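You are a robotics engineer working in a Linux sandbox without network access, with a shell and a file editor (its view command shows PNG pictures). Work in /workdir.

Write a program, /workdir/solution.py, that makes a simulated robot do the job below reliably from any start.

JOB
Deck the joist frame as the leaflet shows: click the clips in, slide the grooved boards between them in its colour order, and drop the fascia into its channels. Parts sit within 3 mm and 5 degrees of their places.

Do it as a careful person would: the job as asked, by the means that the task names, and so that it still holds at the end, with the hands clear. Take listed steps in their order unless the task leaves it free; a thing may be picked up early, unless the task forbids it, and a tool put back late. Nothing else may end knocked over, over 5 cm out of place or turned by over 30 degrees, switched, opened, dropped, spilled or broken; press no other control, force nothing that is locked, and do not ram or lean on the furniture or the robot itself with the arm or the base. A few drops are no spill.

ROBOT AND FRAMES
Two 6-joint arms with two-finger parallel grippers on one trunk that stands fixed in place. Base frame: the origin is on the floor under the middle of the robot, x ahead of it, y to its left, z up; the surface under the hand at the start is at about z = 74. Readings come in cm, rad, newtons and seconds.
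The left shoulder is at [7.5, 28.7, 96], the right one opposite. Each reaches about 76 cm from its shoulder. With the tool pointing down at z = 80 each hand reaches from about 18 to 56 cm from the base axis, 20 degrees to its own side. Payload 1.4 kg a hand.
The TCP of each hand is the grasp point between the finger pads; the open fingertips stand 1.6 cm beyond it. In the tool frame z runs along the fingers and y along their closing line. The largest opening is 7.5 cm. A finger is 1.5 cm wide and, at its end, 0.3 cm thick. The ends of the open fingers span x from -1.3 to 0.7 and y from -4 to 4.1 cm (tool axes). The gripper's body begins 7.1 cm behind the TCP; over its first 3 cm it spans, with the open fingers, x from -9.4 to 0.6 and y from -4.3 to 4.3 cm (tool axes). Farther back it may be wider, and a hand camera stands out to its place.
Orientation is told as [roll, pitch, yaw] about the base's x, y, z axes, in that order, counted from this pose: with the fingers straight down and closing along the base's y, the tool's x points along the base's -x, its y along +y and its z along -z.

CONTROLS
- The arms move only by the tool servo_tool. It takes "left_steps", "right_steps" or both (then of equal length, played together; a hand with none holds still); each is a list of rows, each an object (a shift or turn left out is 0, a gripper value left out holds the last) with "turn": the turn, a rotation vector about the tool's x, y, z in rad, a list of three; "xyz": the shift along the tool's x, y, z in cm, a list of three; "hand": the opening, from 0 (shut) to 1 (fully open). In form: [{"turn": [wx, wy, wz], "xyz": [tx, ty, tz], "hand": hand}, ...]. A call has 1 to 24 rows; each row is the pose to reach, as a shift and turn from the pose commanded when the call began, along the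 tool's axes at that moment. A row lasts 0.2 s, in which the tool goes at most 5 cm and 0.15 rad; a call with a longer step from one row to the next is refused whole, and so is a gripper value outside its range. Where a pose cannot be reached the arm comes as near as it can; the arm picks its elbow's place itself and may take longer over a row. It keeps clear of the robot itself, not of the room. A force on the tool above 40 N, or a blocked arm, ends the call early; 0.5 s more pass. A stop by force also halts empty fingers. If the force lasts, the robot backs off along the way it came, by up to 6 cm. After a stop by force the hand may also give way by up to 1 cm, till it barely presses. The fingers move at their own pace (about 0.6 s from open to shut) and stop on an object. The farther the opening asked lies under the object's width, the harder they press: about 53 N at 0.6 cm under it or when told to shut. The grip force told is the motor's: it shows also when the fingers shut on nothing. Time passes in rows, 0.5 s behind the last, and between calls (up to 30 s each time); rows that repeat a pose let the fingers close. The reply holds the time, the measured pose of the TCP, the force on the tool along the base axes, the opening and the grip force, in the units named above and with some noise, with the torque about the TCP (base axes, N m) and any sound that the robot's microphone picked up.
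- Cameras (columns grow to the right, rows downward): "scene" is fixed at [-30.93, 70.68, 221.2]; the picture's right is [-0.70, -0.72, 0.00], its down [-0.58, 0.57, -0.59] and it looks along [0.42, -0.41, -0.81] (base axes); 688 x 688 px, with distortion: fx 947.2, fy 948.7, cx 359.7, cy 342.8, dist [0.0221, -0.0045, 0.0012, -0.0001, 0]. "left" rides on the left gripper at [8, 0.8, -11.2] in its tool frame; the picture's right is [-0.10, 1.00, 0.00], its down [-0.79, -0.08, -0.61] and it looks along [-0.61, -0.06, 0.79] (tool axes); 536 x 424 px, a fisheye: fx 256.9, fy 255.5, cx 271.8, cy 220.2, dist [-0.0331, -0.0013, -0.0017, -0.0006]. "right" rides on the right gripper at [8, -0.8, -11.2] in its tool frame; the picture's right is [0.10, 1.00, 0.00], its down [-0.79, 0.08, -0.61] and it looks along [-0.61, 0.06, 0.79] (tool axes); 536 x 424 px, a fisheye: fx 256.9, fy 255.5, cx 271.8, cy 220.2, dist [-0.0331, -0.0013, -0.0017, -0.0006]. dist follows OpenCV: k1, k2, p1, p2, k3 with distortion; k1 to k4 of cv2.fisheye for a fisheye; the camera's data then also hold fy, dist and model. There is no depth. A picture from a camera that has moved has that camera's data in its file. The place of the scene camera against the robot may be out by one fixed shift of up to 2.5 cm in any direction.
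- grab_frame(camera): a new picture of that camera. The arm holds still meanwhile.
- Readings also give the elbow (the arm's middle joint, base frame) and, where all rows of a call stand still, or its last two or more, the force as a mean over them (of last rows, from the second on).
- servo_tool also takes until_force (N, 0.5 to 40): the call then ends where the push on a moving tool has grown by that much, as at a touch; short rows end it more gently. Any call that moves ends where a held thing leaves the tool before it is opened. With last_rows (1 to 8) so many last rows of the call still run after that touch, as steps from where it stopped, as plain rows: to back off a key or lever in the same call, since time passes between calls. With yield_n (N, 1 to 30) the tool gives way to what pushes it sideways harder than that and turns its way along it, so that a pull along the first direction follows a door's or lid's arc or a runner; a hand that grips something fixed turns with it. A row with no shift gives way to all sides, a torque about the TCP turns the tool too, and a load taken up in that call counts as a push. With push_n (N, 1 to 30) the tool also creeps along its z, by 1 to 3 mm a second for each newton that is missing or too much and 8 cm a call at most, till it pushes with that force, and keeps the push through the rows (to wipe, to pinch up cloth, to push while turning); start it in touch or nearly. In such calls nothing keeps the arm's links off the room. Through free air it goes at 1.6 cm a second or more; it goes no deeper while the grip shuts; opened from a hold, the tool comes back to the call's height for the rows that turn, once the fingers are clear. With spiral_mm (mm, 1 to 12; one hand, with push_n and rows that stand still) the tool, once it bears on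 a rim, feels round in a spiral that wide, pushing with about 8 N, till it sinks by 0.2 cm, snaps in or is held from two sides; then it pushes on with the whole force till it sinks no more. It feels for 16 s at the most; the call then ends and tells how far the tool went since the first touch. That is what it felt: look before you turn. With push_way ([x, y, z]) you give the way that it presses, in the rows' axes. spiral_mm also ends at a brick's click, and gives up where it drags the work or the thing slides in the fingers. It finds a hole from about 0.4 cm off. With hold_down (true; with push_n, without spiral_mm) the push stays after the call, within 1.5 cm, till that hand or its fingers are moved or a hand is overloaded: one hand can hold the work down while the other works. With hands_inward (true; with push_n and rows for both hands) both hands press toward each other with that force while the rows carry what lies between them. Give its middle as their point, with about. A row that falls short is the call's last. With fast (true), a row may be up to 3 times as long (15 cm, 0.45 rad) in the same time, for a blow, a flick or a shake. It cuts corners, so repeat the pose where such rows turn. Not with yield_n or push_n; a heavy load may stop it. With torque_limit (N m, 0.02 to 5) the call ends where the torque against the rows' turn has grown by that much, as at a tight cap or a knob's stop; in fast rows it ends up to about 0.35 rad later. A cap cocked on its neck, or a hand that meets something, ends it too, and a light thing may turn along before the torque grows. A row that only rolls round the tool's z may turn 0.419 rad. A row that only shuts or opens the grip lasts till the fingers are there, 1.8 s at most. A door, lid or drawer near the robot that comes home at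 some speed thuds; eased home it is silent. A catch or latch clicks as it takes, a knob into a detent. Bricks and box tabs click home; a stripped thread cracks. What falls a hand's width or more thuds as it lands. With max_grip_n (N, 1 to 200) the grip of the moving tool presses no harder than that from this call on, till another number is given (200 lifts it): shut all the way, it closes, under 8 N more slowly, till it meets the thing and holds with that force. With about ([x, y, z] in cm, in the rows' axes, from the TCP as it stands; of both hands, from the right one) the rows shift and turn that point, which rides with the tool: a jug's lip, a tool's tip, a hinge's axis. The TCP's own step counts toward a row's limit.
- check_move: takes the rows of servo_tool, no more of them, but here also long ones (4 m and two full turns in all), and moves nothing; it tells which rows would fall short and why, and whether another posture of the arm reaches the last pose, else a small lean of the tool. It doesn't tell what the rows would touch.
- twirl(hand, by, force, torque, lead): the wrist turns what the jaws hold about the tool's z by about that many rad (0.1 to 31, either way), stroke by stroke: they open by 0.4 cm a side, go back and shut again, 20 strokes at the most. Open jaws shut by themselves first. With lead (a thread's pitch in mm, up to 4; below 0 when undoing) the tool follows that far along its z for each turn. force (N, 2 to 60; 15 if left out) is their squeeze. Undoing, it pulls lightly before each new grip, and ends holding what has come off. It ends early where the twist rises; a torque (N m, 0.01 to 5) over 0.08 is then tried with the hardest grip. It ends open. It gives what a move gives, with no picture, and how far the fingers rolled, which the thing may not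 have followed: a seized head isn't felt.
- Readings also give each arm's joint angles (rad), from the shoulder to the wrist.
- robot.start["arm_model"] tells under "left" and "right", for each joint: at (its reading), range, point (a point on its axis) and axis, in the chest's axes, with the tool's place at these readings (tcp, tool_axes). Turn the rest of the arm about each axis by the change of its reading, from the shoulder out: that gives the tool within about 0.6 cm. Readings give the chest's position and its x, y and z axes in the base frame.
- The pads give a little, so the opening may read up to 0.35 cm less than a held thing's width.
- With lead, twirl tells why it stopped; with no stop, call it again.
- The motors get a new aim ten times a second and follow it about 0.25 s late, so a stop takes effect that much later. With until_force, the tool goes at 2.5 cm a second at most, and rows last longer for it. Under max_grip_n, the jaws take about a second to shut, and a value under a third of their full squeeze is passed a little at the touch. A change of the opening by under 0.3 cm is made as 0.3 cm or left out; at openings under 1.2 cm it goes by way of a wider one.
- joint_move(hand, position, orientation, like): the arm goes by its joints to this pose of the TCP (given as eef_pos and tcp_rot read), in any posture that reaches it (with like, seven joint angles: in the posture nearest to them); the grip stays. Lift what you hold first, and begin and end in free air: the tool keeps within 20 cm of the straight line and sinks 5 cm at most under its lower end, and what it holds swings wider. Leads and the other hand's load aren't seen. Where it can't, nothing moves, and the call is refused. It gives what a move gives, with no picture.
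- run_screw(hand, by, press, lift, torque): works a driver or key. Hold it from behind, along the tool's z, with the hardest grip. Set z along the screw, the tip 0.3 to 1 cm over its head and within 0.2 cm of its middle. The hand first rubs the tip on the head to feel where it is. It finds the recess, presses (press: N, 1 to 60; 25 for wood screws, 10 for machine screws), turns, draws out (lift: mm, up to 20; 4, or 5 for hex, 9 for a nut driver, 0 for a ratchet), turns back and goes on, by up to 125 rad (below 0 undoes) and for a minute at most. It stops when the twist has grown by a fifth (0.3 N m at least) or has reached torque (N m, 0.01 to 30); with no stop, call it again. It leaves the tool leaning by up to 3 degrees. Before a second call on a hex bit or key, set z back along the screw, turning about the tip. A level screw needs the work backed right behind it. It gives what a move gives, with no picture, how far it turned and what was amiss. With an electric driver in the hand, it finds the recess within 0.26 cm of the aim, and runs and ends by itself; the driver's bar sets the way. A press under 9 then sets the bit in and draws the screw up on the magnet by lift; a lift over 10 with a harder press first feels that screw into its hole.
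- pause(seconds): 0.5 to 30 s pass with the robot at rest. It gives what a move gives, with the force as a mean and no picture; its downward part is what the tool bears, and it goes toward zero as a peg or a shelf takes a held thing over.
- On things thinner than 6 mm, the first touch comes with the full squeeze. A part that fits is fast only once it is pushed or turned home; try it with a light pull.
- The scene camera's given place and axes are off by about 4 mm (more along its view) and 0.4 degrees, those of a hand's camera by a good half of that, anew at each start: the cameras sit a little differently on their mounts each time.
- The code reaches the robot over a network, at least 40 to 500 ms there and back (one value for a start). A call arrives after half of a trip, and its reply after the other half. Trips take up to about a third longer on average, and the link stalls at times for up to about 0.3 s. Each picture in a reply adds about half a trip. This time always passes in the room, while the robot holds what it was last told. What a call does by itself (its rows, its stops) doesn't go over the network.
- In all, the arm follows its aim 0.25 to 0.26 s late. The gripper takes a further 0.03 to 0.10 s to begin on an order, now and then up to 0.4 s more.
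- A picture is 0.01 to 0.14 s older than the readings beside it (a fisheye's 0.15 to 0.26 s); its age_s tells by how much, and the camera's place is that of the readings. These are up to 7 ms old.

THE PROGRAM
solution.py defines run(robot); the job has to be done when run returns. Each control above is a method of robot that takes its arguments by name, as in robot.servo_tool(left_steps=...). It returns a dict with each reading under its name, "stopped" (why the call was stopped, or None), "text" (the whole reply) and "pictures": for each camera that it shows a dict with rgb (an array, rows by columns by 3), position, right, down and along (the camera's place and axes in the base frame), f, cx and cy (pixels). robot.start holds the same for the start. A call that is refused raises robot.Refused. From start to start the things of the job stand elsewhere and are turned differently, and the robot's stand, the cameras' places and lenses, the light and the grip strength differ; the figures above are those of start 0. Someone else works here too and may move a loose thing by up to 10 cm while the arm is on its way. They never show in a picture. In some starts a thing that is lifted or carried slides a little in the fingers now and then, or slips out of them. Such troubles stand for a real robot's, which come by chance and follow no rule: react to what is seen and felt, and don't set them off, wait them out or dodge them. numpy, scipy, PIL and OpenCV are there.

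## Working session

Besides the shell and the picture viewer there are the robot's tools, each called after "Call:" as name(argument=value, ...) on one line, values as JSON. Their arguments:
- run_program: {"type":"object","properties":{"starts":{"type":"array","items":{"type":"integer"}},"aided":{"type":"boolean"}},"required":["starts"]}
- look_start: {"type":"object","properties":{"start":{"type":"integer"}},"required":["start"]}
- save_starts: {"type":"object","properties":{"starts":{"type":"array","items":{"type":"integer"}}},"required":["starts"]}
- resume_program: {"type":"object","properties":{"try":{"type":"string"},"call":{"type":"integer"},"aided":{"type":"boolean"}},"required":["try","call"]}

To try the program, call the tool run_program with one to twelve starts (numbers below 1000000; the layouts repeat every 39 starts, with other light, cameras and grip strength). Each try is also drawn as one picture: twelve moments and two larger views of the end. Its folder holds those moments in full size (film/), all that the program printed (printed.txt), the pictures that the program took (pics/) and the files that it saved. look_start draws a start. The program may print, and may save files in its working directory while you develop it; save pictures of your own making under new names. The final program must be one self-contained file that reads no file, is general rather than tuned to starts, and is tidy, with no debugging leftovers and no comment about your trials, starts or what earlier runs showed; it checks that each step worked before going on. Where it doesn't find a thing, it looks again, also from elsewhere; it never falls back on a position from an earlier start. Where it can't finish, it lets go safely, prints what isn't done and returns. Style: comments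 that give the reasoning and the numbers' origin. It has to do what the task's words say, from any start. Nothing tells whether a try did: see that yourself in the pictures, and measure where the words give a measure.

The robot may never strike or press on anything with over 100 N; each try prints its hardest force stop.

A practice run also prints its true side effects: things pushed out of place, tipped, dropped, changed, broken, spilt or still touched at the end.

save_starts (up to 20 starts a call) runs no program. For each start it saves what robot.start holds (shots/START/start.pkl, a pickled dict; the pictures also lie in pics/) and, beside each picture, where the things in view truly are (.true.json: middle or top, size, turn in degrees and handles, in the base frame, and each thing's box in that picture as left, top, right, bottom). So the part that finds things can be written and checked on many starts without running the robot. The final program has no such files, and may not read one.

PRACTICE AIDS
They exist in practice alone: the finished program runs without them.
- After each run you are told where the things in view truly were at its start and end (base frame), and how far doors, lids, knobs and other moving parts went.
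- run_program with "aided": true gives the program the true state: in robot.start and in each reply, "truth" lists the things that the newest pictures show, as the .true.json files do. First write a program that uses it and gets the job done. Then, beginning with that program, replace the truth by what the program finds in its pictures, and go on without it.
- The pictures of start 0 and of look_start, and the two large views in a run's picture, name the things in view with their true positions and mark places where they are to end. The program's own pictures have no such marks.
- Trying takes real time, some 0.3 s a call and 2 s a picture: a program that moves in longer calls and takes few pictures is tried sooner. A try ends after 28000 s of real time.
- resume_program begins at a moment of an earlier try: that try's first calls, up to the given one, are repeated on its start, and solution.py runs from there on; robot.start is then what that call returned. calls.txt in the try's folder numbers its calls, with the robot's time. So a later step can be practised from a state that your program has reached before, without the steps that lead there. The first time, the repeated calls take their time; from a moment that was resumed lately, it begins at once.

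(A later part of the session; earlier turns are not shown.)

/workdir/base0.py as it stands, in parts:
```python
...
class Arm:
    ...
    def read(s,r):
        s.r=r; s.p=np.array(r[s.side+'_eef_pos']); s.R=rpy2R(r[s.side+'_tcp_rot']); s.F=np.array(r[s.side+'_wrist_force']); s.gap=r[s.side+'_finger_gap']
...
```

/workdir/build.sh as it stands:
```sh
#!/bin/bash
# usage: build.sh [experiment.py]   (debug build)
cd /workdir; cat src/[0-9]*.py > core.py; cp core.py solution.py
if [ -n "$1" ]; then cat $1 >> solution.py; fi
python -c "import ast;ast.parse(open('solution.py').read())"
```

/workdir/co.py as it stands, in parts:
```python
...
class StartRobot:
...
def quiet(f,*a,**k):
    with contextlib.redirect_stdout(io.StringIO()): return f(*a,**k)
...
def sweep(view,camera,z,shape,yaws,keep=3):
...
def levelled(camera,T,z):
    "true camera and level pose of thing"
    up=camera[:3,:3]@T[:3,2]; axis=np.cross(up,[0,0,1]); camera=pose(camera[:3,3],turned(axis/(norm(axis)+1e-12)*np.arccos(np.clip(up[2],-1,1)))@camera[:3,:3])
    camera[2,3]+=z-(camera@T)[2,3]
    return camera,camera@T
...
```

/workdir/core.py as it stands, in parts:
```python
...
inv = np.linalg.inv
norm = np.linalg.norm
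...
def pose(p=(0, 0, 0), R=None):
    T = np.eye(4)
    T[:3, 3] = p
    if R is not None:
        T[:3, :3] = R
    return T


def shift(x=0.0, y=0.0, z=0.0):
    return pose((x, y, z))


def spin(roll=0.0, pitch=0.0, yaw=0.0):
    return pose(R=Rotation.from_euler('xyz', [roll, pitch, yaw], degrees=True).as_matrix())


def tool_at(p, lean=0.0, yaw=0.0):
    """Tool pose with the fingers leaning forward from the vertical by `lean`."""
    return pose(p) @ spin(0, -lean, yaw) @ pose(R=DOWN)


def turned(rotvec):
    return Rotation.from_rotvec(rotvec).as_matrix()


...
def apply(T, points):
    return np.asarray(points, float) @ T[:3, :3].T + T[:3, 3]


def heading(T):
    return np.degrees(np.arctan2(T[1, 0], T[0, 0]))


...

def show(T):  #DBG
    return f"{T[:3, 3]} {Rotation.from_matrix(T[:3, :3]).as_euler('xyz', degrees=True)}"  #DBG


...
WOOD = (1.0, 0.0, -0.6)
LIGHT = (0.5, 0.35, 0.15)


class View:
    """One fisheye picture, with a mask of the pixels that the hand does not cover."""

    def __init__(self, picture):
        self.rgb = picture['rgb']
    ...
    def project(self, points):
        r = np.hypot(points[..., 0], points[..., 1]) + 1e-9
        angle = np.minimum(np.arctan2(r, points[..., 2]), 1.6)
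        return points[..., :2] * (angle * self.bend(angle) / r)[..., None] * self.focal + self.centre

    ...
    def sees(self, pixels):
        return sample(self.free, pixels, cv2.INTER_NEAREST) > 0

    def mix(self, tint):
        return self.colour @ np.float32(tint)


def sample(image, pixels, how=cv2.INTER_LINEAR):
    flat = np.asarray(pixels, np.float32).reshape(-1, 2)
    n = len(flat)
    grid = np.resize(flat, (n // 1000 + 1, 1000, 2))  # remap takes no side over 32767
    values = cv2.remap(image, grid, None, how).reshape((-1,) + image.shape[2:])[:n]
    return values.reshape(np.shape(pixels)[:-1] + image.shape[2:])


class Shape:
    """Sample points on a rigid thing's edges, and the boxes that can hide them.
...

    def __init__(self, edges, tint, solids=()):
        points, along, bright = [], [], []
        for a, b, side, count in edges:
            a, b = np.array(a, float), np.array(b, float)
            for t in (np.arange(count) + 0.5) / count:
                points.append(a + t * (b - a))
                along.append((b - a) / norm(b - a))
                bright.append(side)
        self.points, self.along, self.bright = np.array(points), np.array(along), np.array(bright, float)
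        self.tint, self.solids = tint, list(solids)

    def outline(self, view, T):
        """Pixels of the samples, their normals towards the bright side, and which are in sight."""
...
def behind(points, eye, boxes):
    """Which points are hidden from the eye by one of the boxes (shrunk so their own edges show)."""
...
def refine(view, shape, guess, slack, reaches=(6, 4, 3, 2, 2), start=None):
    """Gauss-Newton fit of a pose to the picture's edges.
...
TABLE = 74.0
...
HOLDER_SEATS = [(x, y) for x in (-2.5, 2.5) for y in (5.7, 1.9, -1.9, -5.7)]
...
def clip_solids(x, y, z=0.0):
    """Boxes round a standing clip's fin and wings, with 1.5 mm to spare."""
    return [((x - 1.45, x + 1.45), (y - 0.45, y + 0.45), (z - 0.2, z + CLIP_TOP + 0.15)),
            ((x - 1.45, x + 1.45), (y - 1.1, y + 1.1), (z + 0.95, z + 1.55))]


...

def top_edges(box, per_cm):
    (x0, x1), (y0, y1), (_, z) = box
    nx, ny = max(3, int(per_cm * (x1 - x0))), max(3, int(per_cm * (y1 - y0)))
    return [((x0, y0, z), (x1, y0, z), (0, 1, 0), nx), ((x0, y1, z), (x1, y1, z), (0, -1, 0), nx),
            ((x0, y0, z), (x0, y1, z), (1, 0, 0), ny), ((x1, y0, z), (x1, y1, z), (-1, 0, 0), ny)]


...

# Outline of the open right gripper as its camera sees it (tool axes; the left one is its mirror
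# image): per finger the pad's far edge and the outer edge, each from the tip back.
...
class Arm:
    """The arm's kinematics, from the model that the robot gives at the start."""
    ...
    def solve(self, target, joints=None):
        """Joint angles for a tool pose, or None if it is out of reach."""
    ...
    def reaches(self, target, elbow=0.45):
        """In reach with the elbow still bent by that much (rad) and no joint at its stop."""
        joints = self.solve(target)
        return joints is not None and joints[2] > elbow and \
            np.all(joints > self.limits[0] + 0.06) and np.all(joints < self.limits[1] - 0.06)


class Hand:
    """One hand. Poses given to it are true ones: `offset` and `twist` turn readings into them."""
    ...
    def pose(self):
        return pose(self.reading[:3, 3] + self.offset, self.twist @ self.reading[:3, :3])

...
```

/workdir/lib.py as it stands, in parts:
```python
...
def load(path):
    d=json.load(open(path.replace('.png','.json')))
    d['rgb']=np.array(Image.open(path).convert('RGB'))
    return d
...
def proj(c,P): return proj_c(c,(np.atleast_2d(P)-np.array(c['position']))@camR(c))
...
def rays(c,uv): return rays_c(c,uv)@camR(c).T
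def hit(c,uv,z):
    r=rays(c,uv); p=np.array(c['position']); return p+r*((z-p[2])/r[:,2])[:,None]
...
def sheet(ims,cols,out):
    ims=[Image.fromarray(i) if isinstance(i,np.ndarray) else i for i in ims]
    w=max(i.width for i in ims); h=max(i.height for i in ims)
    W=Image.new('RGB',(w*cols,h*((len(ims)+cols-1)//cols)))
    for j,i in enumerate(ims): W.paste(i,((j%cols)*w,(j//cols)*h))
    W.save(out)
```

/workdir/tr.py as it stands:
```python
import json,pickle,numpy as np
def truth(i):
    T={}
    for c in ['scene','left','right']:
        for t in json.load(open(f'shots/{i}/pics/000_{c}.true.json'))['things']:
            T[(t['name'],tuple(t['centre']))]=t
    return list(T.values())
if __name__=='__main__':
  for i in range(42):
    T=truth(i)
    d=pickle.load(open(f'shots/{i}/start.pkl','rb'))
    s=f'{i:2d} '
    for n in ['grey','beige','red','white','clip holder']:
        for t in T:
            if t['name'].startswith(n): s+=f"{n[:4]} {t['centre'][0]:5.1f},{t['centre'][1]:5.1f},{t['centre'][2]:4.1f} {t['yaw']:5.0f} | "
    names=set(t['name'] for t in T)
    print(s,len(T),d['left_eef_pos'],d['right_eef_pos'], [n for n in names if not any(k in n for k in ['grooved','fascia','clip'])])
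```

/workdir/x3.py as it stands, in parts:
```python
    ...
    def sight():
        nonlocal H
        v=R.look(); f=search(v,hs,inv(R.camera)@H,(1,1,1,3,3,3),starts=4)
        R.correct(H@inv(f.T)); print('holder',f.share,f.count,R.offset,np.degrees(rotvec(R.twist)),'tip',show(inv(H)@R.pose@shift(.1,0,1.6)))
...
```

View /workdir/v/a.png

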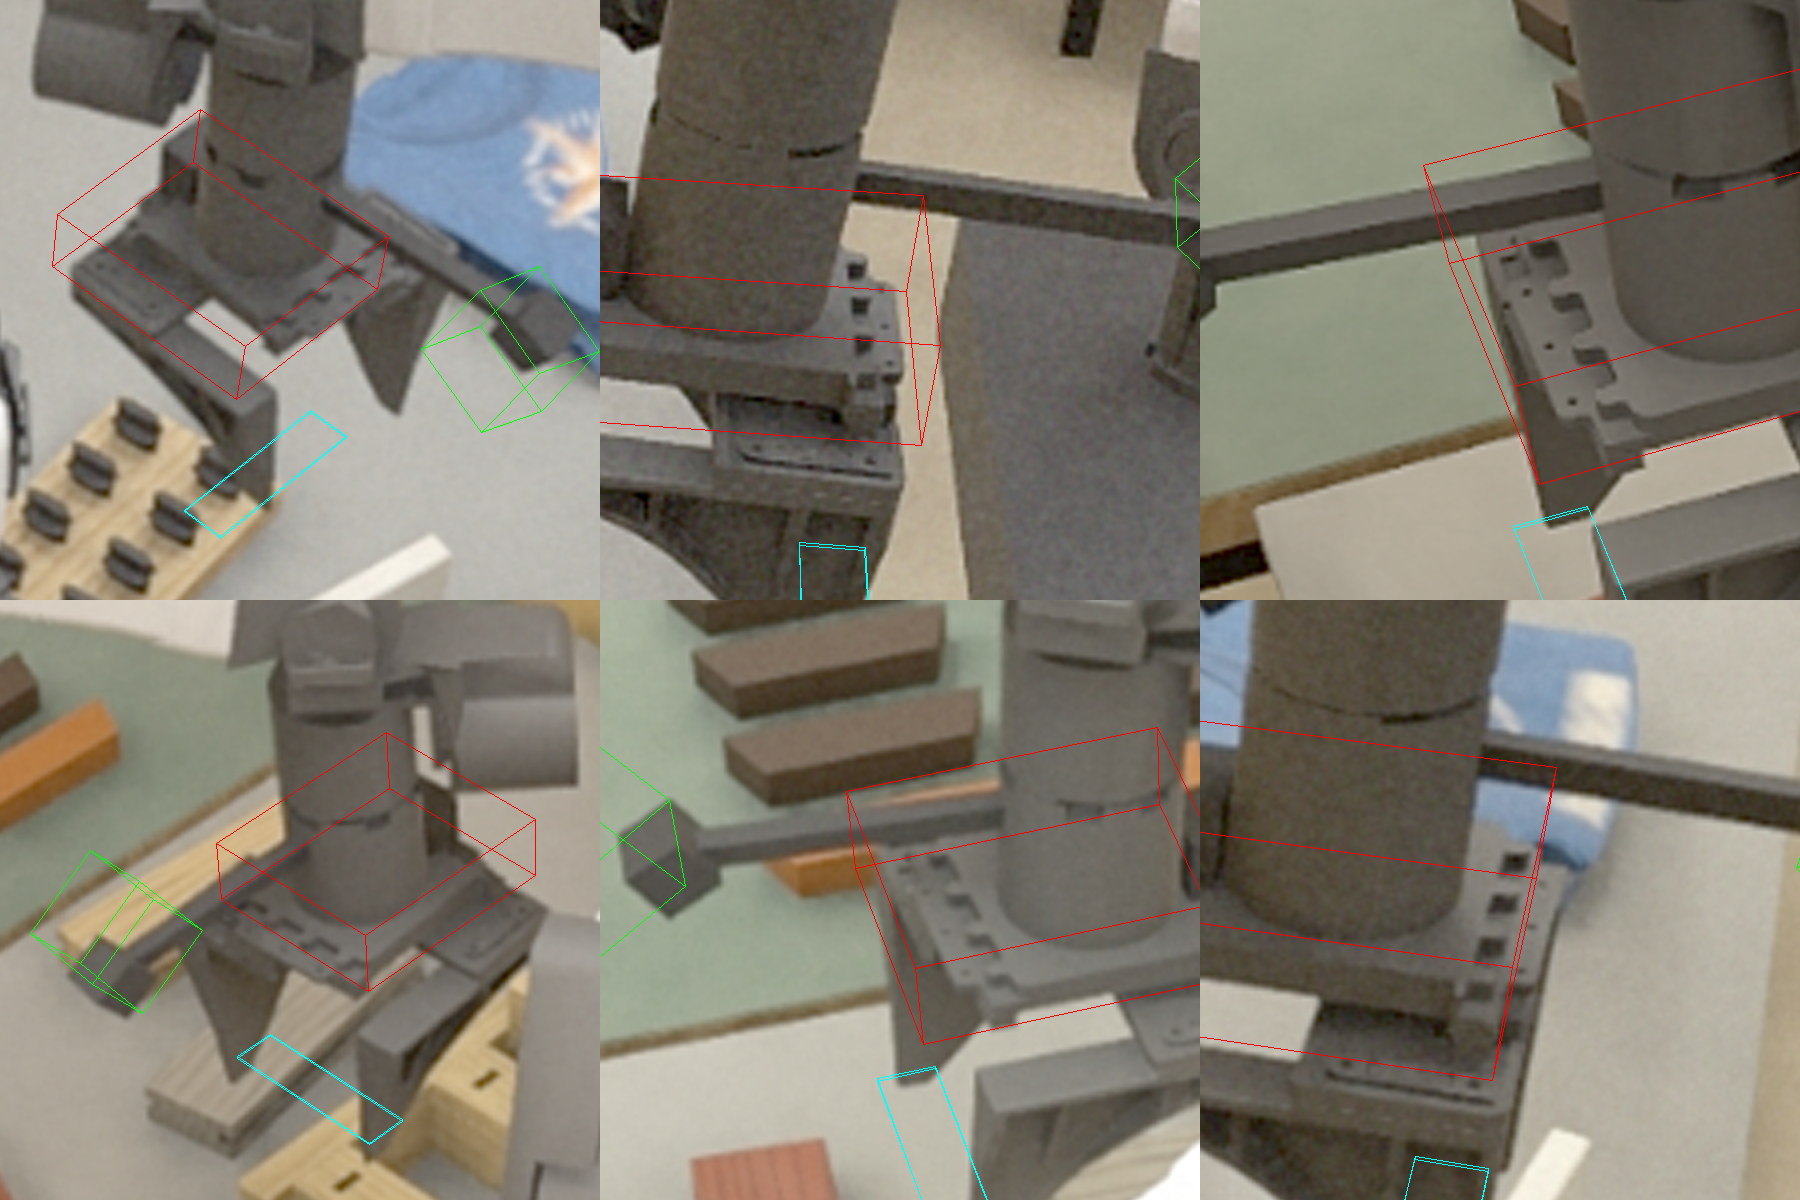

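```bash
cd /workdir; cat > re1.py <<'E'
from co import *
rb=StartRobot(0); A={s:Arm(rb.start,s) for s in ('left','right')}
print(A['right'].pivots, A['right'].limits, A['right'].home)
def G(x,y,z,lean,yaw=0): return shift(x,y,z)@tool_at((0,0,0),lean,yaw)@shift(-.1,0,-1.6)
for el in (.45,.3):
 print('elbow',el)
 for x in (48.3,53.3,58.3,63.3):
  for s in ('left','right'):
    print(x,s[0],end=': ')
    for y in np.arange(-15,26,2.5):
        l=[l for l in range(15,70,5) if A[s].reaches(G(x,y,80.7,l),el) and A[s].reaches(G(x,y,83.5,l),el)]
        print(f'{l[0] if l else 0:3d}',end=' ')
    print()
print('        ',' '.join(f'{y:3.0f}' for y in np.arange(-15,26,2.5)))
for i in range(39):
    d=StartRobot(i).start; a=Arm(d,'right'); print(i,a.pivots[0],end='; ')
E
python re1.py
```

```text
[[  6.   -30.01  91.9 ]
 [  7.81 -29.15  95.99]
 [ 10.43 -27.91 122.23]
 [ 33.01 -17.26 125.82]
 [ 36.62 -15.56 118.44]
 [ 33.05 -17.21 114.89]] [[-2.58 -1.54  0.03 -1.54  0.03 -2.06]
 [ 3.02  2.06  3.05  1.54  3.11  2.06]] [0.44 0.11 1.56 1.47 1.56 0.44]
elbow 0.45
48.3 l:  45  40  35  25  20  15  15  15  15  15  15  15  15  15  15  15  15 
48.3 r:  15  15  15  15  15  15  15  15  20  25  35  40  45  55  60   0   0 
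53.3 l:  55  50  40  35  30  30  25  20  15  15  15  15  15  15  15  15  15 
53.3 r:  15  15  15  15  15  20  25  30  30  35  40  50  55  65   0   0   0 
58.3 l:  65  60  50  45  40  40  35  30  30  25  25  20  20  15  15  15  15 
58.3 r:  20  20  25  25  30  30  35  40  40  45  50  60  65   0   0   0   0 
63.3 l:   0   0  65  60  55  50  45  40  40  35  35  30  30  30  25  25  25 
63.3 r:  30  30  35  35  40  40  45  50  55  60  65   0   0   0   0   0   0 
elbow 0.3
48.3 l:  45  40  30  25  20  15  15  15  15  15  15  15  15  15  15  15  15 
48.3 r:  15  15  15  15  15  15  15  15  20  25  30  40  45  50  60   0   0 
53.3 l:  55  45  40  35  30  25  25  20  15  15  15  15  15  15  15  15  15 
53.3 r:  15  15  15  15  15  20  25  25  30  35  40  45  55  60   0   0   0 
58.3 l:  65  60  50  45  40  35  35  30  25  25  20  20  20  15  15  15  15 
58.3 r:  20  20  20  25  25  30  35  35  40  45  50  60  65   0   0   0   0 
63.3 l:   0   0  65  55  50  50  45  40  40  35  35  30  30  30  25  25  25 
63.3 r:  30  30  35  35  40  40  45  50  50  55  65   0   0   0   0   0   0 
         -15 -12 -10  -8  -5  -2   0   2   5   8  10  12  15  18  20  22  25
0 [  6.   -30.01  91.9 ]; 1 [  6.01 -30.01  91.9 ]; 2 [  5.98 -30.    91.91]; 3 [  6.   -30.01  91.9 ]; 4 [  6.01 -29.99  91.9 ]; 5 [  6.04 -30.    91.91]; 6 [  6.03 -30.    91.91]; 7 [  6.03 -29.99  91.9 ]; 8 [  5.99 -30.    91.93]; 9 [  6.   -30.01  91.93]; 10 [  6.  -30.   91.9]; 11 [  6.01 -30.    91.92]; 12 [  6.   -29.98  91.93]; 13 [  6.   -30.    91.92]; 14 [  6.02 -29.99  91.9 ]; 15 [  5.99 -30.01  91.9 ]; 16 [  6.   -30.    91.89]; 17 [  6.01 -29.99  91.9 ]; 18 [  5.99 -30.    91.91]; 19 [  6.02 -29.98  91.92]; 20 [  6.   -30.01  91.91]; 21 [  6.   -30.01  91.91]; 22 [  6.   -29.98  91.9 ]; 23 [  6.01 -30.02  91.91]; 24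 [  5.99 -30.02  91.9 ]; 25 [  6.   -29.99  91.91]; 26 [  6.   -30.01  91.91]; 27 [  6.01 -30.    91.9 ]; 28 [  5.99 -30.    91.9 ]; 29 [  6.02 -29.99  91.9 ]; 30 [  6.   -30.01  91.89]; 31 [  6.01 -30.01  91.91]; 32 [  6.   -30.02  91.91]; 33 [  6.   -30.    91.91]; 34 [  6.01 -30.    91.91]; 35 [  6.02 -30.01  91.9 ]; 36 [  6.01 -30.    91.92]; 37 [  6.02 -30.    91.91]; 38 [  6.   -29.99  91.9 ]; 
```

```bash
cd /workdir; cat > pf.py <<'E'
from lib import *
ims=[]
for i in (0,3,9,20,22,37):
    c=load(f'shots/{i}/pics/000_scene.png'); im=(255*(c['rgb']/255.)**(1/1.5)).astype(np.uint8)
    for z,col in ((85,(255,0,0)),):
        P=np.array([[12,45,z],[12,-45,z],[-15,-45,z],[-15,45,z]],float); cv2.polylines(im,[proj(c,P).astype(np.int32)],True,col,1)
    ims.append(im[44:,:644]); print(i,c['position'])
sheet(ims,3,'v/a.png')
E
python pf.py
```

```text
0 [-30.93, 70.68, 221.2]
3 [-55.02, -83.1, 207.28]
9 [27.18, 80.33, 150.05]
20 [-31.94, 63.61, 175.91]
22 [-39.53, 60.39, 223.47]
37 [-4.74, -38.11, 170.43]
```

View /workdir/v/a.png

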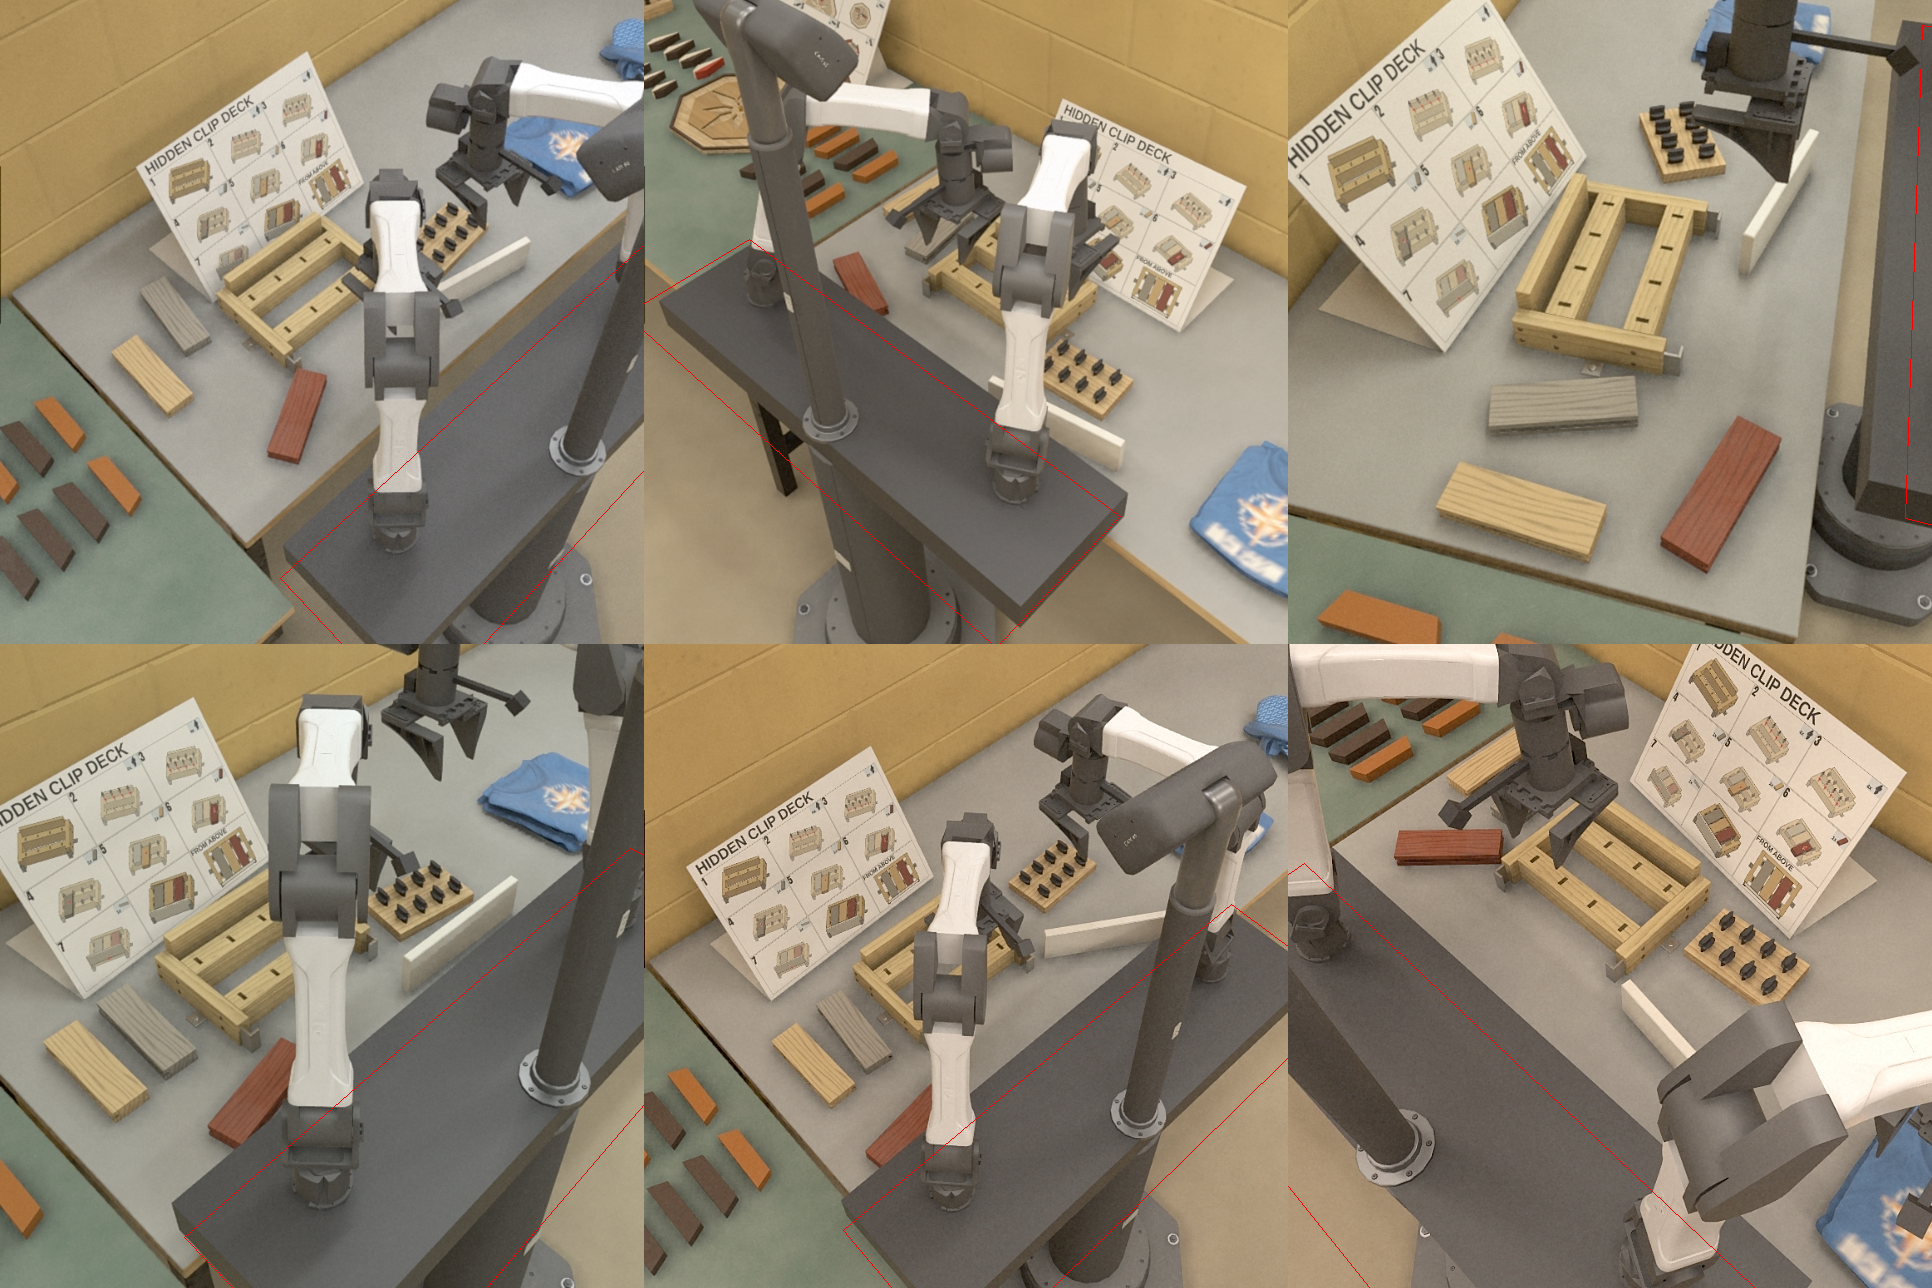

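```bash
cd /workdir; cat > pf.py <<'E'
from lib import *
def tri(obs):
    A=np.zeros((3,3));b=np.zeros(3)
    for i,uv in obs:
        c=load(f'shots/{i}/pics/000_scene.png'); d=rays(c,uv)[0]; M=np.eye(3)-np.outer(d,d); A+=M; b+=M@c['position']
    return np.linalg.solve(A,b).round(1)
print(tri([(0,(285,593)),(20,(172,603)),(22,(199,600)),(9,(568,525))]))
c=load('shots/3/pics/000_scene.png'); print(hit(c,[(483,536),(376,653)],90), hit(c,[(483,554)],86))
c=load('shots/37/pics/000_scene.png'); print(hit(c,[(50,247),(400,551)],90))
c=load('shots/9/pics/000_scene.png'); print(hit(c,[(584,556)],86),hit(c,[(584,556)],85))
E
python pf.py; cat runs/007_start4/calls.txt | head; python -c "
import pickle
d=pickle.load(open('shots/4/start.pkl','rb')); print(d.keys()); print(d['text'][:1500])"
```

```text
[16.1 42.1 84. ]
[[ 13.10864956 -44.68380136  90.        ]
 [-10.63258134 -45.21452287  90.        ]] [[ 12.97250583 -45.24732115  86.        ]]
[[ 15.79677766  39.30719269  90.        ]
 [ 16.70362615 -24.18782197  90.        ]]
[[15.19004707 45.69525262 86.        ]] [[15.00285031 45.15450715 85.        ]]
1 2.4 s servo_tool
2 2.5 s grab_frame
3 5.1 s servo_tool
4 5.2 s grab_frame
5 7.5 s servo_tool
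6 7.5 s grab_frame
7 9.0 s servo_tool
8 9.1 s grab_frame
9 10.4 s servo_tool
10 10.4 s grab_frame
dict_keys(['stopped', 'text', 'time_s', 'left_eef_pos', 'left_tcp_rot', 'left_wrist_force', 'left_wrist_torque', 'left_finger_gap', 'left_gripper_force', 'left_joint angles', 'left_elbow', 'right_eef_pos', 'right_tcp_rot', 'right_wrist_force', 'right_wrist_torque', 'right_finger_gap', 'right_gripper_force', 'right_joint angles', 'right_elbow', 'chest position', 'chest axes', 'pictures', 'arm_model'])
time_s: 0.0
left_eef_pos: [25.88, 8.51, 99.02]
left_tcp_rot: [-0.007, 0.002, -0.005]
left_wrist_force: [1.1, -0.3, 0.0]
left_wrist_torque: [-0.04, 0.01, 0.01]
left_finger_gap: 7.5
left_gripper_force: 0.1
left_joint angles: [0.721, 0.195, 0.0, 1.571, 1.372, 1.566, 0.717]
left_elbow: [11.41, 25.29, 121.9]
right_eef_pos: [25.51, -46.97, 102.02]
right_tcp_rot: [-0.024, 0.0, -0.005]
right_wrist_force: [-0.5, 0.3, 0.7]
right_wrist_torque: [0.02, -0.03, 0.03]
right_finger_gap: 7.5
right_gripper_force: 0.0
right_joint angles: [-0.606, 0.077, 0.0, 1.587, 1.464, 1.59, -0.602]
right_elbow: [9.29, -32.3, 122.3]
chest position: [0.01, 0.01, 95.99]
chest axes: [[1.0, 0.0, 0.0], [0.0, 1.0, 0.0], [0.0, 0.0, 1.0]]
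```

```bash
cd /workdir; python - <<'E'
import re
s=open('src/10_geom.py').read()
s=s.replace('''def show(T):''','''def levelled(camera, seen, height):
    """The camera's true pose, given a thing that it has `seen` and that lies level at this height."""
    up = camera[:3, :3] @ seen[:3, 2]
    axis = np.cross(up, (0, 0, 1))
    camera = pose(camera[:3, 3], turned(axis / (norm(axis) + 1e-12) * np.arccos(min(up[2], 1))) @ camera[:3, :3])
    return shift(z=height - (camera @ seen)[2, 3]) @ camera


def distance_to_box(points, T, box):
    local, (low, high) = apply(inv(T), points), np.array(box, float).T
    return norm(np.maximum(np.maximum(low - local, local - high), 0), axis=-1)


def show(T):''')
open('src/10_geom.py','w').write(s)

s=open('src/20_vision.py').read()
s=s.replace('''LIGHT = (0.5, 0.35, 0.15)
''','''LIGHT = (0.5, 0.35, 0.15)
RED = (1.3, -1.0, -0.3)

# The table within the arms' reach, in cells as wide as two pixels are from a lookout.
CELL = 0.4
GRID = np.stack(np.meshgrid(np.arange(10, 85, CELL), np.arange(-58, 66, CELL), indexing='ij'), -1)
''')
s=s.replace('''        return self.colour @ np.float32(tint)
''','''        return self.colour @ np.float32(tint)

    def from_above(self, image, camera, height):
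        """The image laid onto GRID at this height, and which cells are in sight."""
        pixels = self.project(apply(inv(camera), np.dstack([GRID, np.full(GRID.shape[:2], height)])))
        return sample(image, pixels), self.sees(pixels)


def hue(colours):
    """Log ratios red/green and green/blue: shade leaves them alone and a colour cast only shifts them."""
    return -np.diff(np.log(colours + 2.0), axis=-1)
''')
s+='''def sweep(view, camera, height, shape, yaws, likeness=None, keep=1):
    """Level poses anywhere on the table at which the shape's top edges show best, with their merits.

    `likeness` is an image of how well each pixel's colour suits the thing's top.
    """
    top, seen = view.from_above(view.mix(shape.tint), camera, height)
    top = cv2.GaussianBlur(top, (0, 0), 1.0)
    slope = np.dstack(np.gradient(top)) / (np.abs(top)[..., None] + 25)
    slope *= (cv2.erode(seen.astype(np.uint8), np.ones((3, 3))) / (norm(slope, axis=2) + 0.03))[..., None]
    on_top = np.abs(shape.points[:, 2]) < 0.01
    points, inward = shape.points[on_top], shape.bright[on_top]
    reach = int(norm(points, axis=1).max() / CELL) + 2

    def summed(image, spots, weights):
        kernel = np.zeros((2 * reach + 1, 2 * reach + 1), np.float32)
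        np.add.at(kernel, tuple(np.round(spots[:, :2] / CELL).astype(int).T + reach), weights)
        return cv2.filter2D(image.astype(np.float32), -1, kernel, borderType=cv2.BORDER_CONSTANT) / len(spots)

    if likeness is not None:
        likeness = view.from_above(likeness, camera, height)[0] * seen
    merits = []
    for yaw in yaws:
        T, merit = spin(yaw=yaw), 0
        for axis in (0, 1):
            across = slope @ T[:2, axis]
            # A thing darker than the table shows its edges with either sign.
            merit += summed(np.abs(across), apply(T, points), np.abs(inward[:, axis])) if shape.dark else \\
                summed(across, apply(T, points), inward[:, axis])
        if likeness is not None:
            merit = np.maximum(merit, 0) * summed(likeness, apply(T, np.vstack([0.3 * points, 0.7 * points])), 1)
        merits.append(merit)
    best, which, found = np.max(merits, 0), np.argmax(merits, 0), []
    for _ in range(keep):
        cell = np.unravel_index(best.argmax(), best.shape)
        found.append((best[cell], shift(*GRID[cell], height) @ spin(yaw=yaws[which[cell]])))
        best[norm(GRID - GRID[cell], axis=2) < 2] = -1
    return found


'''
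s=s.replace("def __init__(self, edges, tint, solids=()):","def __init__(self, edges, tint, solids=(), dark=False):").replace("self.tint, self.solids = tint, list(solids)","self.tint, self.solids, self.dark = tint, list(solids), dark")
open('src/20_vision.py','w').write(s)

s=open('src/30_parts.py').read()
a=s.index('def top_edges'); b=s.index('# Outline of the open right')
s=s[:a]+'''class Thing:
    """A loose box on the table. Its axes start amid its top; `T` is where it was last seen.

    `colour` is the hue of its top less that of the table.
    """

    def __init__(self, name, size, tint, colour, dark=False):
        self.name, self.size, self.tint, self.colour, self.dark = name, size, tint, np.array(colour), dark
        self.box = ((-size[0] / 2, size[0] / 2), (-size[1] / 2, size[1] / 2), (-size[2], 0))
        self.height = TABLE + size[2]
        self.solids = []
        self.T = None

    def shape(self, seen=None):
        """The top's edges; for a dark thing, as they show in this pose before the camera."""
        edges, half = [], np.array([self.size[0] / 2, self.size[1] / 2, 0])
        for axis in (0, 1):
            run = half * np.eye(3)[1 - axis]
            for out in (np.eye(3)[axis], -np.eye(3)[axis]):
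                # The top is brighter than the sides, but darker than the table where that lies right behind.
                backed = self.dark and seen is not None and (inv(seen)[:3, 3] - half * out) @ out < 1.0
                edges.append((half * out - run, half * out + run, out if backed else -out,
                              max(6, int(2 * self.size[1 - axis]))))
        return Shape(edges, self.tint, self.solids, self.dark)

    def likeness(self, colours, table):
        return np.exp(-0.5 * (norm(hue(colours) - table - self.colour, axis=-1) / 0.12) ** 2)


'''+s[b:]
open('src/30_parts.py','w').write(s)
E
./build.sh
cat > co3.py <<'E'
from co import *
import core
out=pickle.load(open('co2.pkl','rb')); bad=[]
things=[Thing('grey',(17,5.6,2.5),LIGHT,(.02,0),True),Thing('beige',(17,5.6,2.5),WOOD,(.14,.28)),Thing('red',(17,5.6,2.5),RED,(.61,.2)),Thing('white',(25.6,1.6,7.5),LIGHT,(-.04,-.12)),Thing('clip holder',(10,16,2),WOOD,(.15,.22))]
things[4].solids=[b for s in HOLDER_SEATS for b in clip_solids(*s)]
for i in range(39):
    if (i,'left') not in out: continue
    rb=StartRobot(i); s=f'{i:2d}'
    for th in things:
        side='left' if th.size[0]==17 else 'right'
        h=Hand(rb,side); quiet(h.calibrate); v=quiet(h.look); cam,F=out[i,side]
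        top,free=v.from_above(v.colour,cam,74); table=np.median(hue(top[(norm(GRID-F[:2,3]+[10,0],axis=2)<32)&free]),0)
        t=[t for t in truth(i) if t['name'].startswith(th.name)]
        if not t: s+=' |'+' '*36; continue
        t=t[0]; TT=shift(*t['centre'][:2],th.height)@spin(yaw=t['yaw']+(0 if th.name=='white' else 90))
        vis=th.shape().outline(v,inv(cam)@TT)[2].mean()
        like=th.likeness(v.colour,table).astype(np.float32); t0=time.time()
        c=core.sweep(v,cam,th.height,th.shape(),np.arange(-90,90,4),like,4)
        fs=[refine(v,th.shape(inv(cam)@T),inv(cam)@T,(1,1,.5,1,1,4),(5,4,3,2,2)) for m,T in c]
        k=int(np.argmax([f.share*f.count for f in fs])); f=fs[k]; e=inv(TT)@cam@f.T
        s+=f' |{th.name[:2]} v{vis:.1f} k{k} m{c[k][0]:.2f} {f.share:.2f}/{f.count:3d} e{norm(e[:2,3]):4.1f} {(heading(e)+90)%180-90:3.0f}'
    print(s)
E
python co3.py
```

```text
Traceback (most recent call last):
  File "/workdir/co3.py", line 12, in <module>
    top,free=v.from_above(v.colour,cam,74); table=np.median(hue(top[(norm(GRID-F[:2,3]+[10,0],axis=2)<32)&free]),0)
                                                                    ~~~~~~~~~~~~~~~~~~~~~~~~~~~~~~~~~~~~~^~~~~
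ValueError: operands could not be broadcast together with shapes (193,315) (188,310) 
```

```bash
cd /workdir; sed -i 's/norm(GRID-F/norm(core.GRID-F/' co3.py; python co3.py
```

```text
 0 |gr v0.0 k2 m0.55 0.42/ 88 e54.0  85 |be v0.5 k0 m0.48 0.59/ 90 e35.4  85 |re v0.9 k0 m0.66 1.00/ 75 e 1.0  -2 |wh v1.0 k0 m0.45 1.00/114 e 0.5  -2 |cl v0.6 k1 m0.27 0.53/ 91 e 4.1  88
 1 |gr v0.2 k3 m0.49 0.48/ 90 e28.3 -84 |be v0.0 k2 m0.37 0.85/ 82 e35.7 -82 |re v1.0 k0 m0.62 0.89/ 90 e 0.2  -0 |wh v1.0 k0 m0.70 1.00/114 e 0.1  -1 |cl v0.2 k0 m0.36 0.75/ 68 e57.1  87
 2 |gr v0.3 k2 m0.50 0.36/ 90 e57.9 -76 |be v0.6 k3 m0.39 0.84/ 90 e31.8  81 |re v1.0 k0 m0.72 0.94/ 90 e 0.3   1 |wh v1.0 k0 m0.72 1.00/114 e 0.4   1 |cl v0.5 k2 m0.27 0.73/ 67 e25.9  79
 3 |gr v0.7 k1 m0.50 0.39/ 90 e51.6 -90 |be v0.9 k0 m0.53 1.00/ 71 e 0.7  -1 |re v1.0 k0 m0.71 1.00/ 90 e 1.1  -1 |wh v1.0 k0 m0.73 0.99/114 e 1.0  -2 |cl v0.9 k0 m0.47 1.00/ 97 e 0.8  -1
 5 |gr v0.5 k2 m0.49 0.38/ 90 e47.9 -85 |be v0.5 k0 m0.49 0.88/ 83 e34.3  86 |re v1.0 k0 m0.82 0.99/ 90 e 0.3   0 |wh v1.0 k0 m0.62 1.00/114 e 0.2  -0 |cl v0.9 k0 m0.39 1.00/ 93 e 0.4  -0
 6 |gr v0.6 k0 m0.59 0.34/ 90 e49.3  68 |be v0.5 k3 m0.41 0.66/ 82 e37.5 -88 |re v1.0 k0 m0.80 1.00/ 90 e 0.2   0 |wh v1.0 k0 m0.59 1.00/114 e 0.8   0 |cl v0.3 k3 m0.24 0.73/ 64 e28.7 -15
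 7 |gr v0.0 k1 m0.50 0.38/ 90 e56.0 -80 |be v0.8 k0 m0.54 1.00/ 70 e 1.0  -0 |re v1.0 k0 m0.84 0.88/ 90 e 1.2  -2 |wh v1.0 k0 m0.62 1.00/114 e 0.3  -1 |cl v0.4 k1 m0.32 0.79/ 66 e26.5 -85
 8 |gr v0.0 k1 m0.54 0.77/ 90 e50.4  61 |be v0.7 k2 m0.45 0.95/ 66 e 1.2   0 |re v1.0 k0 m0.72 1.00/ 90 e 0.7   1 |wh v1.0 k0 m0.71 1.00/114 e 1.2   0 |cl v0.2 k0 m0.39 0.71/ 65 e66.5  88
 9 |gr v0.7 k0 m0.60 0.12/ 90 e41.6  45 |be v1.0 k0 m0.66 1.00/ 90 e 1.2   1 |re v1.0 k0 m0.68 1.00/ 90 e 0.9   1 |wh v1.0 k0 m0.68 1.00/114 e 0.2  -0 |cl v0.5 k2 m0.29 0.48/ 91 e42.2 -48
13 |gr v0.2 k0 m0.59 0.42/ 90 e49.5  76 |be v0.1 k1 m0.41 0.62/ 74 e29.5  81 |re v1.0 k0 m0.73 1.00/ 90 e 0.2   1 |wh v1.0 k0 m0.48 1.00/114 e 0.1   1 |cl v0.9 k0 m0.40 1.00/ 94 e 0.2   0
14 |gr v0.6 k3 m0.56 0.24/ 90 e46.4  90 |be v0.4 k2 m0.44 0.68/ 78 e32.3 -79 |re v1.0 k0 m0.69 1.00/ 90 e 0.5   1 |wh v0.8 k1 m0.42 1.00/ 98 e 1.9  -0 |cl v0.6 k1 m0.29 0.72/ 64 e25.8  12
15 |gr v0.3 k1 m0.52 0.39/ 90 e52.5  89 |be v0.8 k0 m0.51 1.00/ 75 e 0.9   1 |re v1.0 k0 m0.78 1.00/ 90 e 0.1   1 |wh v1.0 k0 m0.54 1.00/114 e 0.1   0 |cl v0.9 k0 m0.40 1.00/ 96 e 0.0   0
16 |gr v0.0 k0 m0.54 0.43/ 90 e61.5  81 |be v0.5 k0 m0.50 0.80/ 90 e60.2 -55 |re v1.0 k0 m0.75 0.88/ 90 e 0.6  -3 |wh v1.0 k0 m0.55 1.00/114 e 0.1  -1 |cl v0.7 k0 m0.26 1.00/ 72 e 0.4  -1
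17 |gr v0.0 k0 m0.59 0.49/ 90 e56.1  82 |be v0.3 k3 m0.39 0.77/ 90 e32.0  83 |re v1.0 k0 m0.60 0.99/ 88 e 1.2  -0 |wh v1.0 k0 m0.54 1.00/114 e 0.9  -1 |cl v0.6 k0 m0.30 1.00/ 67 e 0.3  -2
18 |gr v0.0 k3 m0.51 0.52/ 90 e27.2  -9 |be v0.2 k2 m0.35 0.87/ 85 e34.1 -82 |re v1.0 k0 m0.50 1.00/ 90 e 1.0   0 |wh v1.0 k0 m0.67 1.00/114 e 0.4   1 |                                    
20 |gr v0.9 k1 m0.53 0.49/ 90 e46.2 -89 |be v1.0 k0 m0.69 1.00/ 90 e 0.5  -0 |re v1.0 k0 m0.76 0.92/ 90 e 0.5  -1 |wh v1.0 k0 m0.66 1.00/114 e 0.4  -0 |cl v1.0 k0 m0.57 1.00/104 e 0.3  -1
21 |gr v0.1 k3 m0.47 0.18/ 90 e45.5 -61 |be v0.3 k2 m0.35 0.93/ 82 e32.9  84 |re v1.0 k0 m0.50 1.00/ 90 e 0.6   1 |wh v0.9 k0 m0.54 1.00/103 e 0.7   0 |cl v0.3 k0 m0.30 0.64/ 69 e66.4 -62
22 |gr v0.7 k2 m0.55 0.23/ 90 e50.8  64 |be v1.0 k0 m0.58 1.00/ 90 e 0.3  -0 |re v1.0 k1 m0.53 0.98/ 90 e 0.3   0 |wh v1.0 k0 m0.52 0.99/114 e 0.1   0 |cl v0.7 k1 m0.28 1.00/ 73 e 0.1  -1
23 |gr v0.7 k0 m0.56 0.34/ 90 e57.8  69 |be v1.0 k0 m0.68 1.00/ 90 e 2.3   3 |re v1.0 k0 m0.73 0.99/ 90 e 1.7   2 |wh v1.0 k0 m0.59 0.96/114 e 0.9   1 |cl v0.9 k0 m0.46 1.00/ 97 e 0.4   2
24 |gr v0.2 k3 m0.55 0.37/ 90 e45.1  70 |be v0.4 k3 m0.42 0.69/ 89 e27.6 -67 |re v1.0 k0 m0.73 1.00/ 90 e 0.5  -1 |wh v1.0 k0 m0.53 1.00/114 e 0.2  -0 |cl v0.9 k0 m0.48 1.00/ 96 e 0.2  -1
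25 |gr v0.0 k1 m0.47 0.36/ 90 e56.3 -81 |be v0.6 k0 m0.51 0.64/ 90 e30.7  87 |re v0.9 k0 m0.50 1.00/ 72 e 0.6  -0 |wh v1.0 k0 m0.66 1.00/114 e 0.2  -0 |cl v0.2 k3 m0.28 0.74/ 65 e27.2 -11
26 |gr v0.6 k1 m0.48 0.39/ 90 e52.1  73 |be v1.0 k0 m0.63 1.00/ 90 e 1.0   1 |re v1.0 k0 m0.69 0.99/ 90 e 0.4  -0 |wh v0.9 k0 m0.56 1.00/106 e 0.4  -1 |cl v0.8 k2 m0.28 0.66/ 71 e43.0 -79
27 |gr v0.1 k1 m0.58 0.42/ 90 e46.0  87 |be v0.4 k1 m0.39 0.66/ 90 e26.7  87 |re v1.0 k0 m0.72 1.00/ 90 e 0.9  -1 |wh v0.9 k0 m0.41 1.00/107 e 0.6  -2 |cl v0.8 k0 m0.43 1.00/ 85 e 0.8  -1
28 |gr v0.3 k1 m0.51 0.79/ 90 e35.2  85 |be v0.5 k0 m0.44 0.84/ 90 e35.2  87 |re v1.0 k0 m0.74 0.99/ 90 e 0.8   1 |wh v0.8 k3 m0.35 1.00/ 93 e 0.4  -0 |cl v0.1 k3 m0.22 0.75/ 64 e63.6 -69
29 |gr v0.8 k3 m0.48 0.10/ 90 e46.0  82 |be v1.0 k0 m0.64 1.00/ 90 e 0.3   0 |re v1.0 k0 m0.83 0.99/ 90 e 0.2  -0 |wh v1.0 k0 m0.57 0.92/114 e 0.1   0 |cl v0.8 k0 m0.34 1.00/ 81 e 0.1  -1
30 |gr v0.7 k3 m0.48 0.46/ 90 e10.5 -83 |be v0.9 k0 m0.55 1.00/ 77 e 0.2   0 |re v1.0 k0 m0.61 1.00/ 90 e 0.2  -0 |wh v1.0 k0 m0.65 1.00/114 e 0.5  -0 |cl v0.8 k0 m0.39 1.00/ 87 e 0.5  -0
31 |gr v0.6 k2 m0.49 0.33/ 86 e28.4 -62 |be v1.0 k0 m0.55 1.00/ 89 e 1.7   1 |re v1.0 k0 m0.63 1.00/ 90 e 1.4   1 |wh v0.8 k0 m0.59 1.00/ 91 e 1.0   0 |cl v0.4 k2 m0.26 0.70/ 69 e23.9 -74
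32 |gr v0.0 k0 m0.50 0.04/ 90 e53.7 -81 |be v0.0 k1 m0.42 0.58/ 90 e65.7 -60 |re v1.0 k0 m0.58 0.96/ 90 e 0.5   1 |wh v1.0 k0 m0.64 1.00/114 e 0.1   0 |cl v0.3 k0 m0.37 0.69/ 67 e65.9  63
34 |gr v0.7 k1 m0.54 0.39/ 90 e49.9  86 |be v0.7 k1 m0.41 0.82/ 90 e35.9  78 |re v1.0 k0 m0.60 0.99/ 88 e 0.4  -0 |wh v1.0 k0 m0.75 1.00/114 e 0.8  -0 |cl v0.5 k1 m0.31 0.72/ 64 e32.2  12
35 |gr v0.4 k2 m0.50 0.48/ 90 e49.5 -85 |be v0.5 k3 m0.39 0.83/ 90 e29.9 -75 |re v1.0 k0 m0.81 0.99/ 90 e 0.1  -0 |wh v1.0 k0 m0.55 1.00/114 e 0.1  -0 |cl v0.9 k0 m0.44 1.00/ 90 e 0.1   0
36 |gr v0.4 k1 m0.50 0.18/ 90 e46.5  88 |be v0.5 k0 m0.43 0.68/ 90 e27.6 -72 |re v1.0 k0 m0.76 1.00/ 90 e 0.3   0 |wh v1.0 k0 m0.65 0.94/114 e 0.2  -0 |cl v0.9 k0 m0.37 1.00/ 93 e 0.3  -1
37 |gr v0.8 k0 m0.56 0.03/ 90 e55.9  78 |be v1.0 k0 m0.62 1.00/ 90 e 0.6   0 |re v1.0 k0 m0.67 1.00/ 90 e 0.3   1 |wh v1.0 k0 m0.58 1.00/114 e 0.9  -0 |cl v0.5 k3 m0.24 0.68/ 66 e24.1  -4
```

```bash
cd /workdir; python - <<'E'
from tr import *
out=pickle.load(open('co2.pkl','rb'))
for i in range(42):
    for t in truth(i):
        if 'leaf' in t['name']: print(i,t['centre'],t['size'],t['yaw'],t['tilt'], out[i,'left'][1][:2,3].round(1) if (i,'left') in out else '')
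E
cat runs/008_start4/printed.txt | cut -c1-700 | head -8
```

```text
3 [67.2, -4.3, 87.3] [42.0, 19.3, 26.5] -89.0 0 [43.3  5.3]
5 [70.0, -3.3, 87.3] [42.0, 19.3, 26.5] -85.0 0 [43.1  9.7]
15 [66.4, -14.4, 87.3] [42.0, 19.3, 26.5] -98.0 0 [43.1 -5. ]
29 [67.1, 6.2, 87.3] [42.0, 19.3, 26.5] -94.0 0 [43.3 10. ]
35 [68.1, -8.9, 87.3] [42.0, 19.3, 26.5] -100.0 0 [43.3  0. ]
36 [66.1, -10.1, 87.3] [42.0, 19.3, 26.5] -88.0 0 [43.4 -5.3]
37 [69.6, 6.2, 87.3] [42.0, 19.3, 26.5] -101.0 0 [43.3 14.9]
['stopped', 'text', 'time_s', 'left_eef_pos', 'left_tcp_rot', 'left_wrist_force', 'left_mean force', 'left_wrist_torque', 'left_finger_gap', 'left_gripper_force', 'left_joint angles', 'left_elbow', 'right_eef_pos', 'right_tcp_rot', 'right_wrist_force', 'right_mean force', 'right_wrist_torque', 'right_finger_gap', 'right_gripper_force', 'right_joint angles', 'right_elbow', "right joints allow a turn about the tool's z of", 'chest position', 'chest axes', 'truth', 'pictures', 'arm_model']
/workdir/runs/008_start4 True
['time_s: 40.7', 'right_eef_pos: [47.89, 0.06, 83.37]', 'right_tcp_rot: [-0.009, -0.405, 0.011]', 'right_wrist_force: [-0.2, -0.4, 0.7]', 'right_mean force: [1.04, 1.59, 1.04]', 'right_wrist_torque: [0.02, 0.02, 0.02]', 'right_finger_gap: 0.56', 'right_gripper_force: 52.2', "right joints allow a turn about the tool's z of: [1.396, -2.793]"]
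['time_s: 44.6', 'right_eef_pos: [48.07, 0.11, 82.38]', 'right_tcp_rot: [-0.012, -0.408, 0.011]', 'right_wrist_force: [1.3, -0.4, -0.5]', 'right_mean force: [-0.95, -0.65, 3.21]', 'right_wrist_torque: [0.03, -0.01, 0.01]', 'right_finger_gap: 0.56', 'right_gripper_force: 51.7', "right joints allow a turn about the tool's z of: [1.396, -2.793]", 'the right tool went since the first touch: [0.24, -0.07, -1.05]', 'stopped in row 2 (right hand): it sank and bears again, or is held from two sides; the commanded pose is now the measured one']
['time_s: 47.3', 'right_eef_pos: [48.1, 0.16, 82.23]', 'right_tcp_rot: [-0.009, -0.412, 0.009]', 'right_wrist_force: [-0.4, 0.5, 5.6]', 'right_mean force: [-0.05, 0.09, 5.07]', 'right_wrist_torque: [-0.04, 0.08, -0.01]', 'right_finger_gap: 0.56', 'right_gripper_force: 51.6', "right joints allow a turn about the tool's z of: [1.396, -2.793]"]
['time_s: 50.0', 'right_eef_pos: [48.11, 0.17, 82.19]', 'right_tcp_rot: [-0.011, -0.414, 0.012]', 'right_wrist_force: [-2.4, 0.4, 10.6]', 'right_mean force: [-0.94, -0.02, 10.17]', 'right_wrist_torque: [0.02, 0.05, -0.06]', 'right_finger_gap: 0.56', 'right_gripper_force: 52.2', "right joints allow a turn about the tool's z of: [1.396, -2.793]"]
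['time_s: 52.8', 'right_eef_pos: [48.1, 0.12, 82.1]', 'right_tcp_rot: [-0.007, -0.421, 0.012]', 'right_wrist_force: [-4.8, -3.1, 13.3]', 'right_mean force: [-2.82, -1.16, 13.48]', 'right_wrist_torque: [-0.03, 0.14, -0.07]', 'right_finger_gap: 0.56', 'right_gripper_force: 52.3', "right joints allow a turn about the tool's z of: [1.396, -2.793]"]
['time_s: 55.5', 'right_eef_pos: [48.06, 0.09, 81.95]', 'right_tcp_rot: [-0.009, -0.422, 0.014]', 'right_wrist_force: [-6.8, -4.6, 18.5]', 'right_mean force: [-5.26, -2.81, 17.76]', 'right_wrist_torque: [-0.01, 0.23, -0.08]', 'right_finger_gap: 0.56', 'right_gripper_force: 52.0', "right joints allow a turn about the tool's z of: [1.396, -2.793]", 'heard: snap']
```

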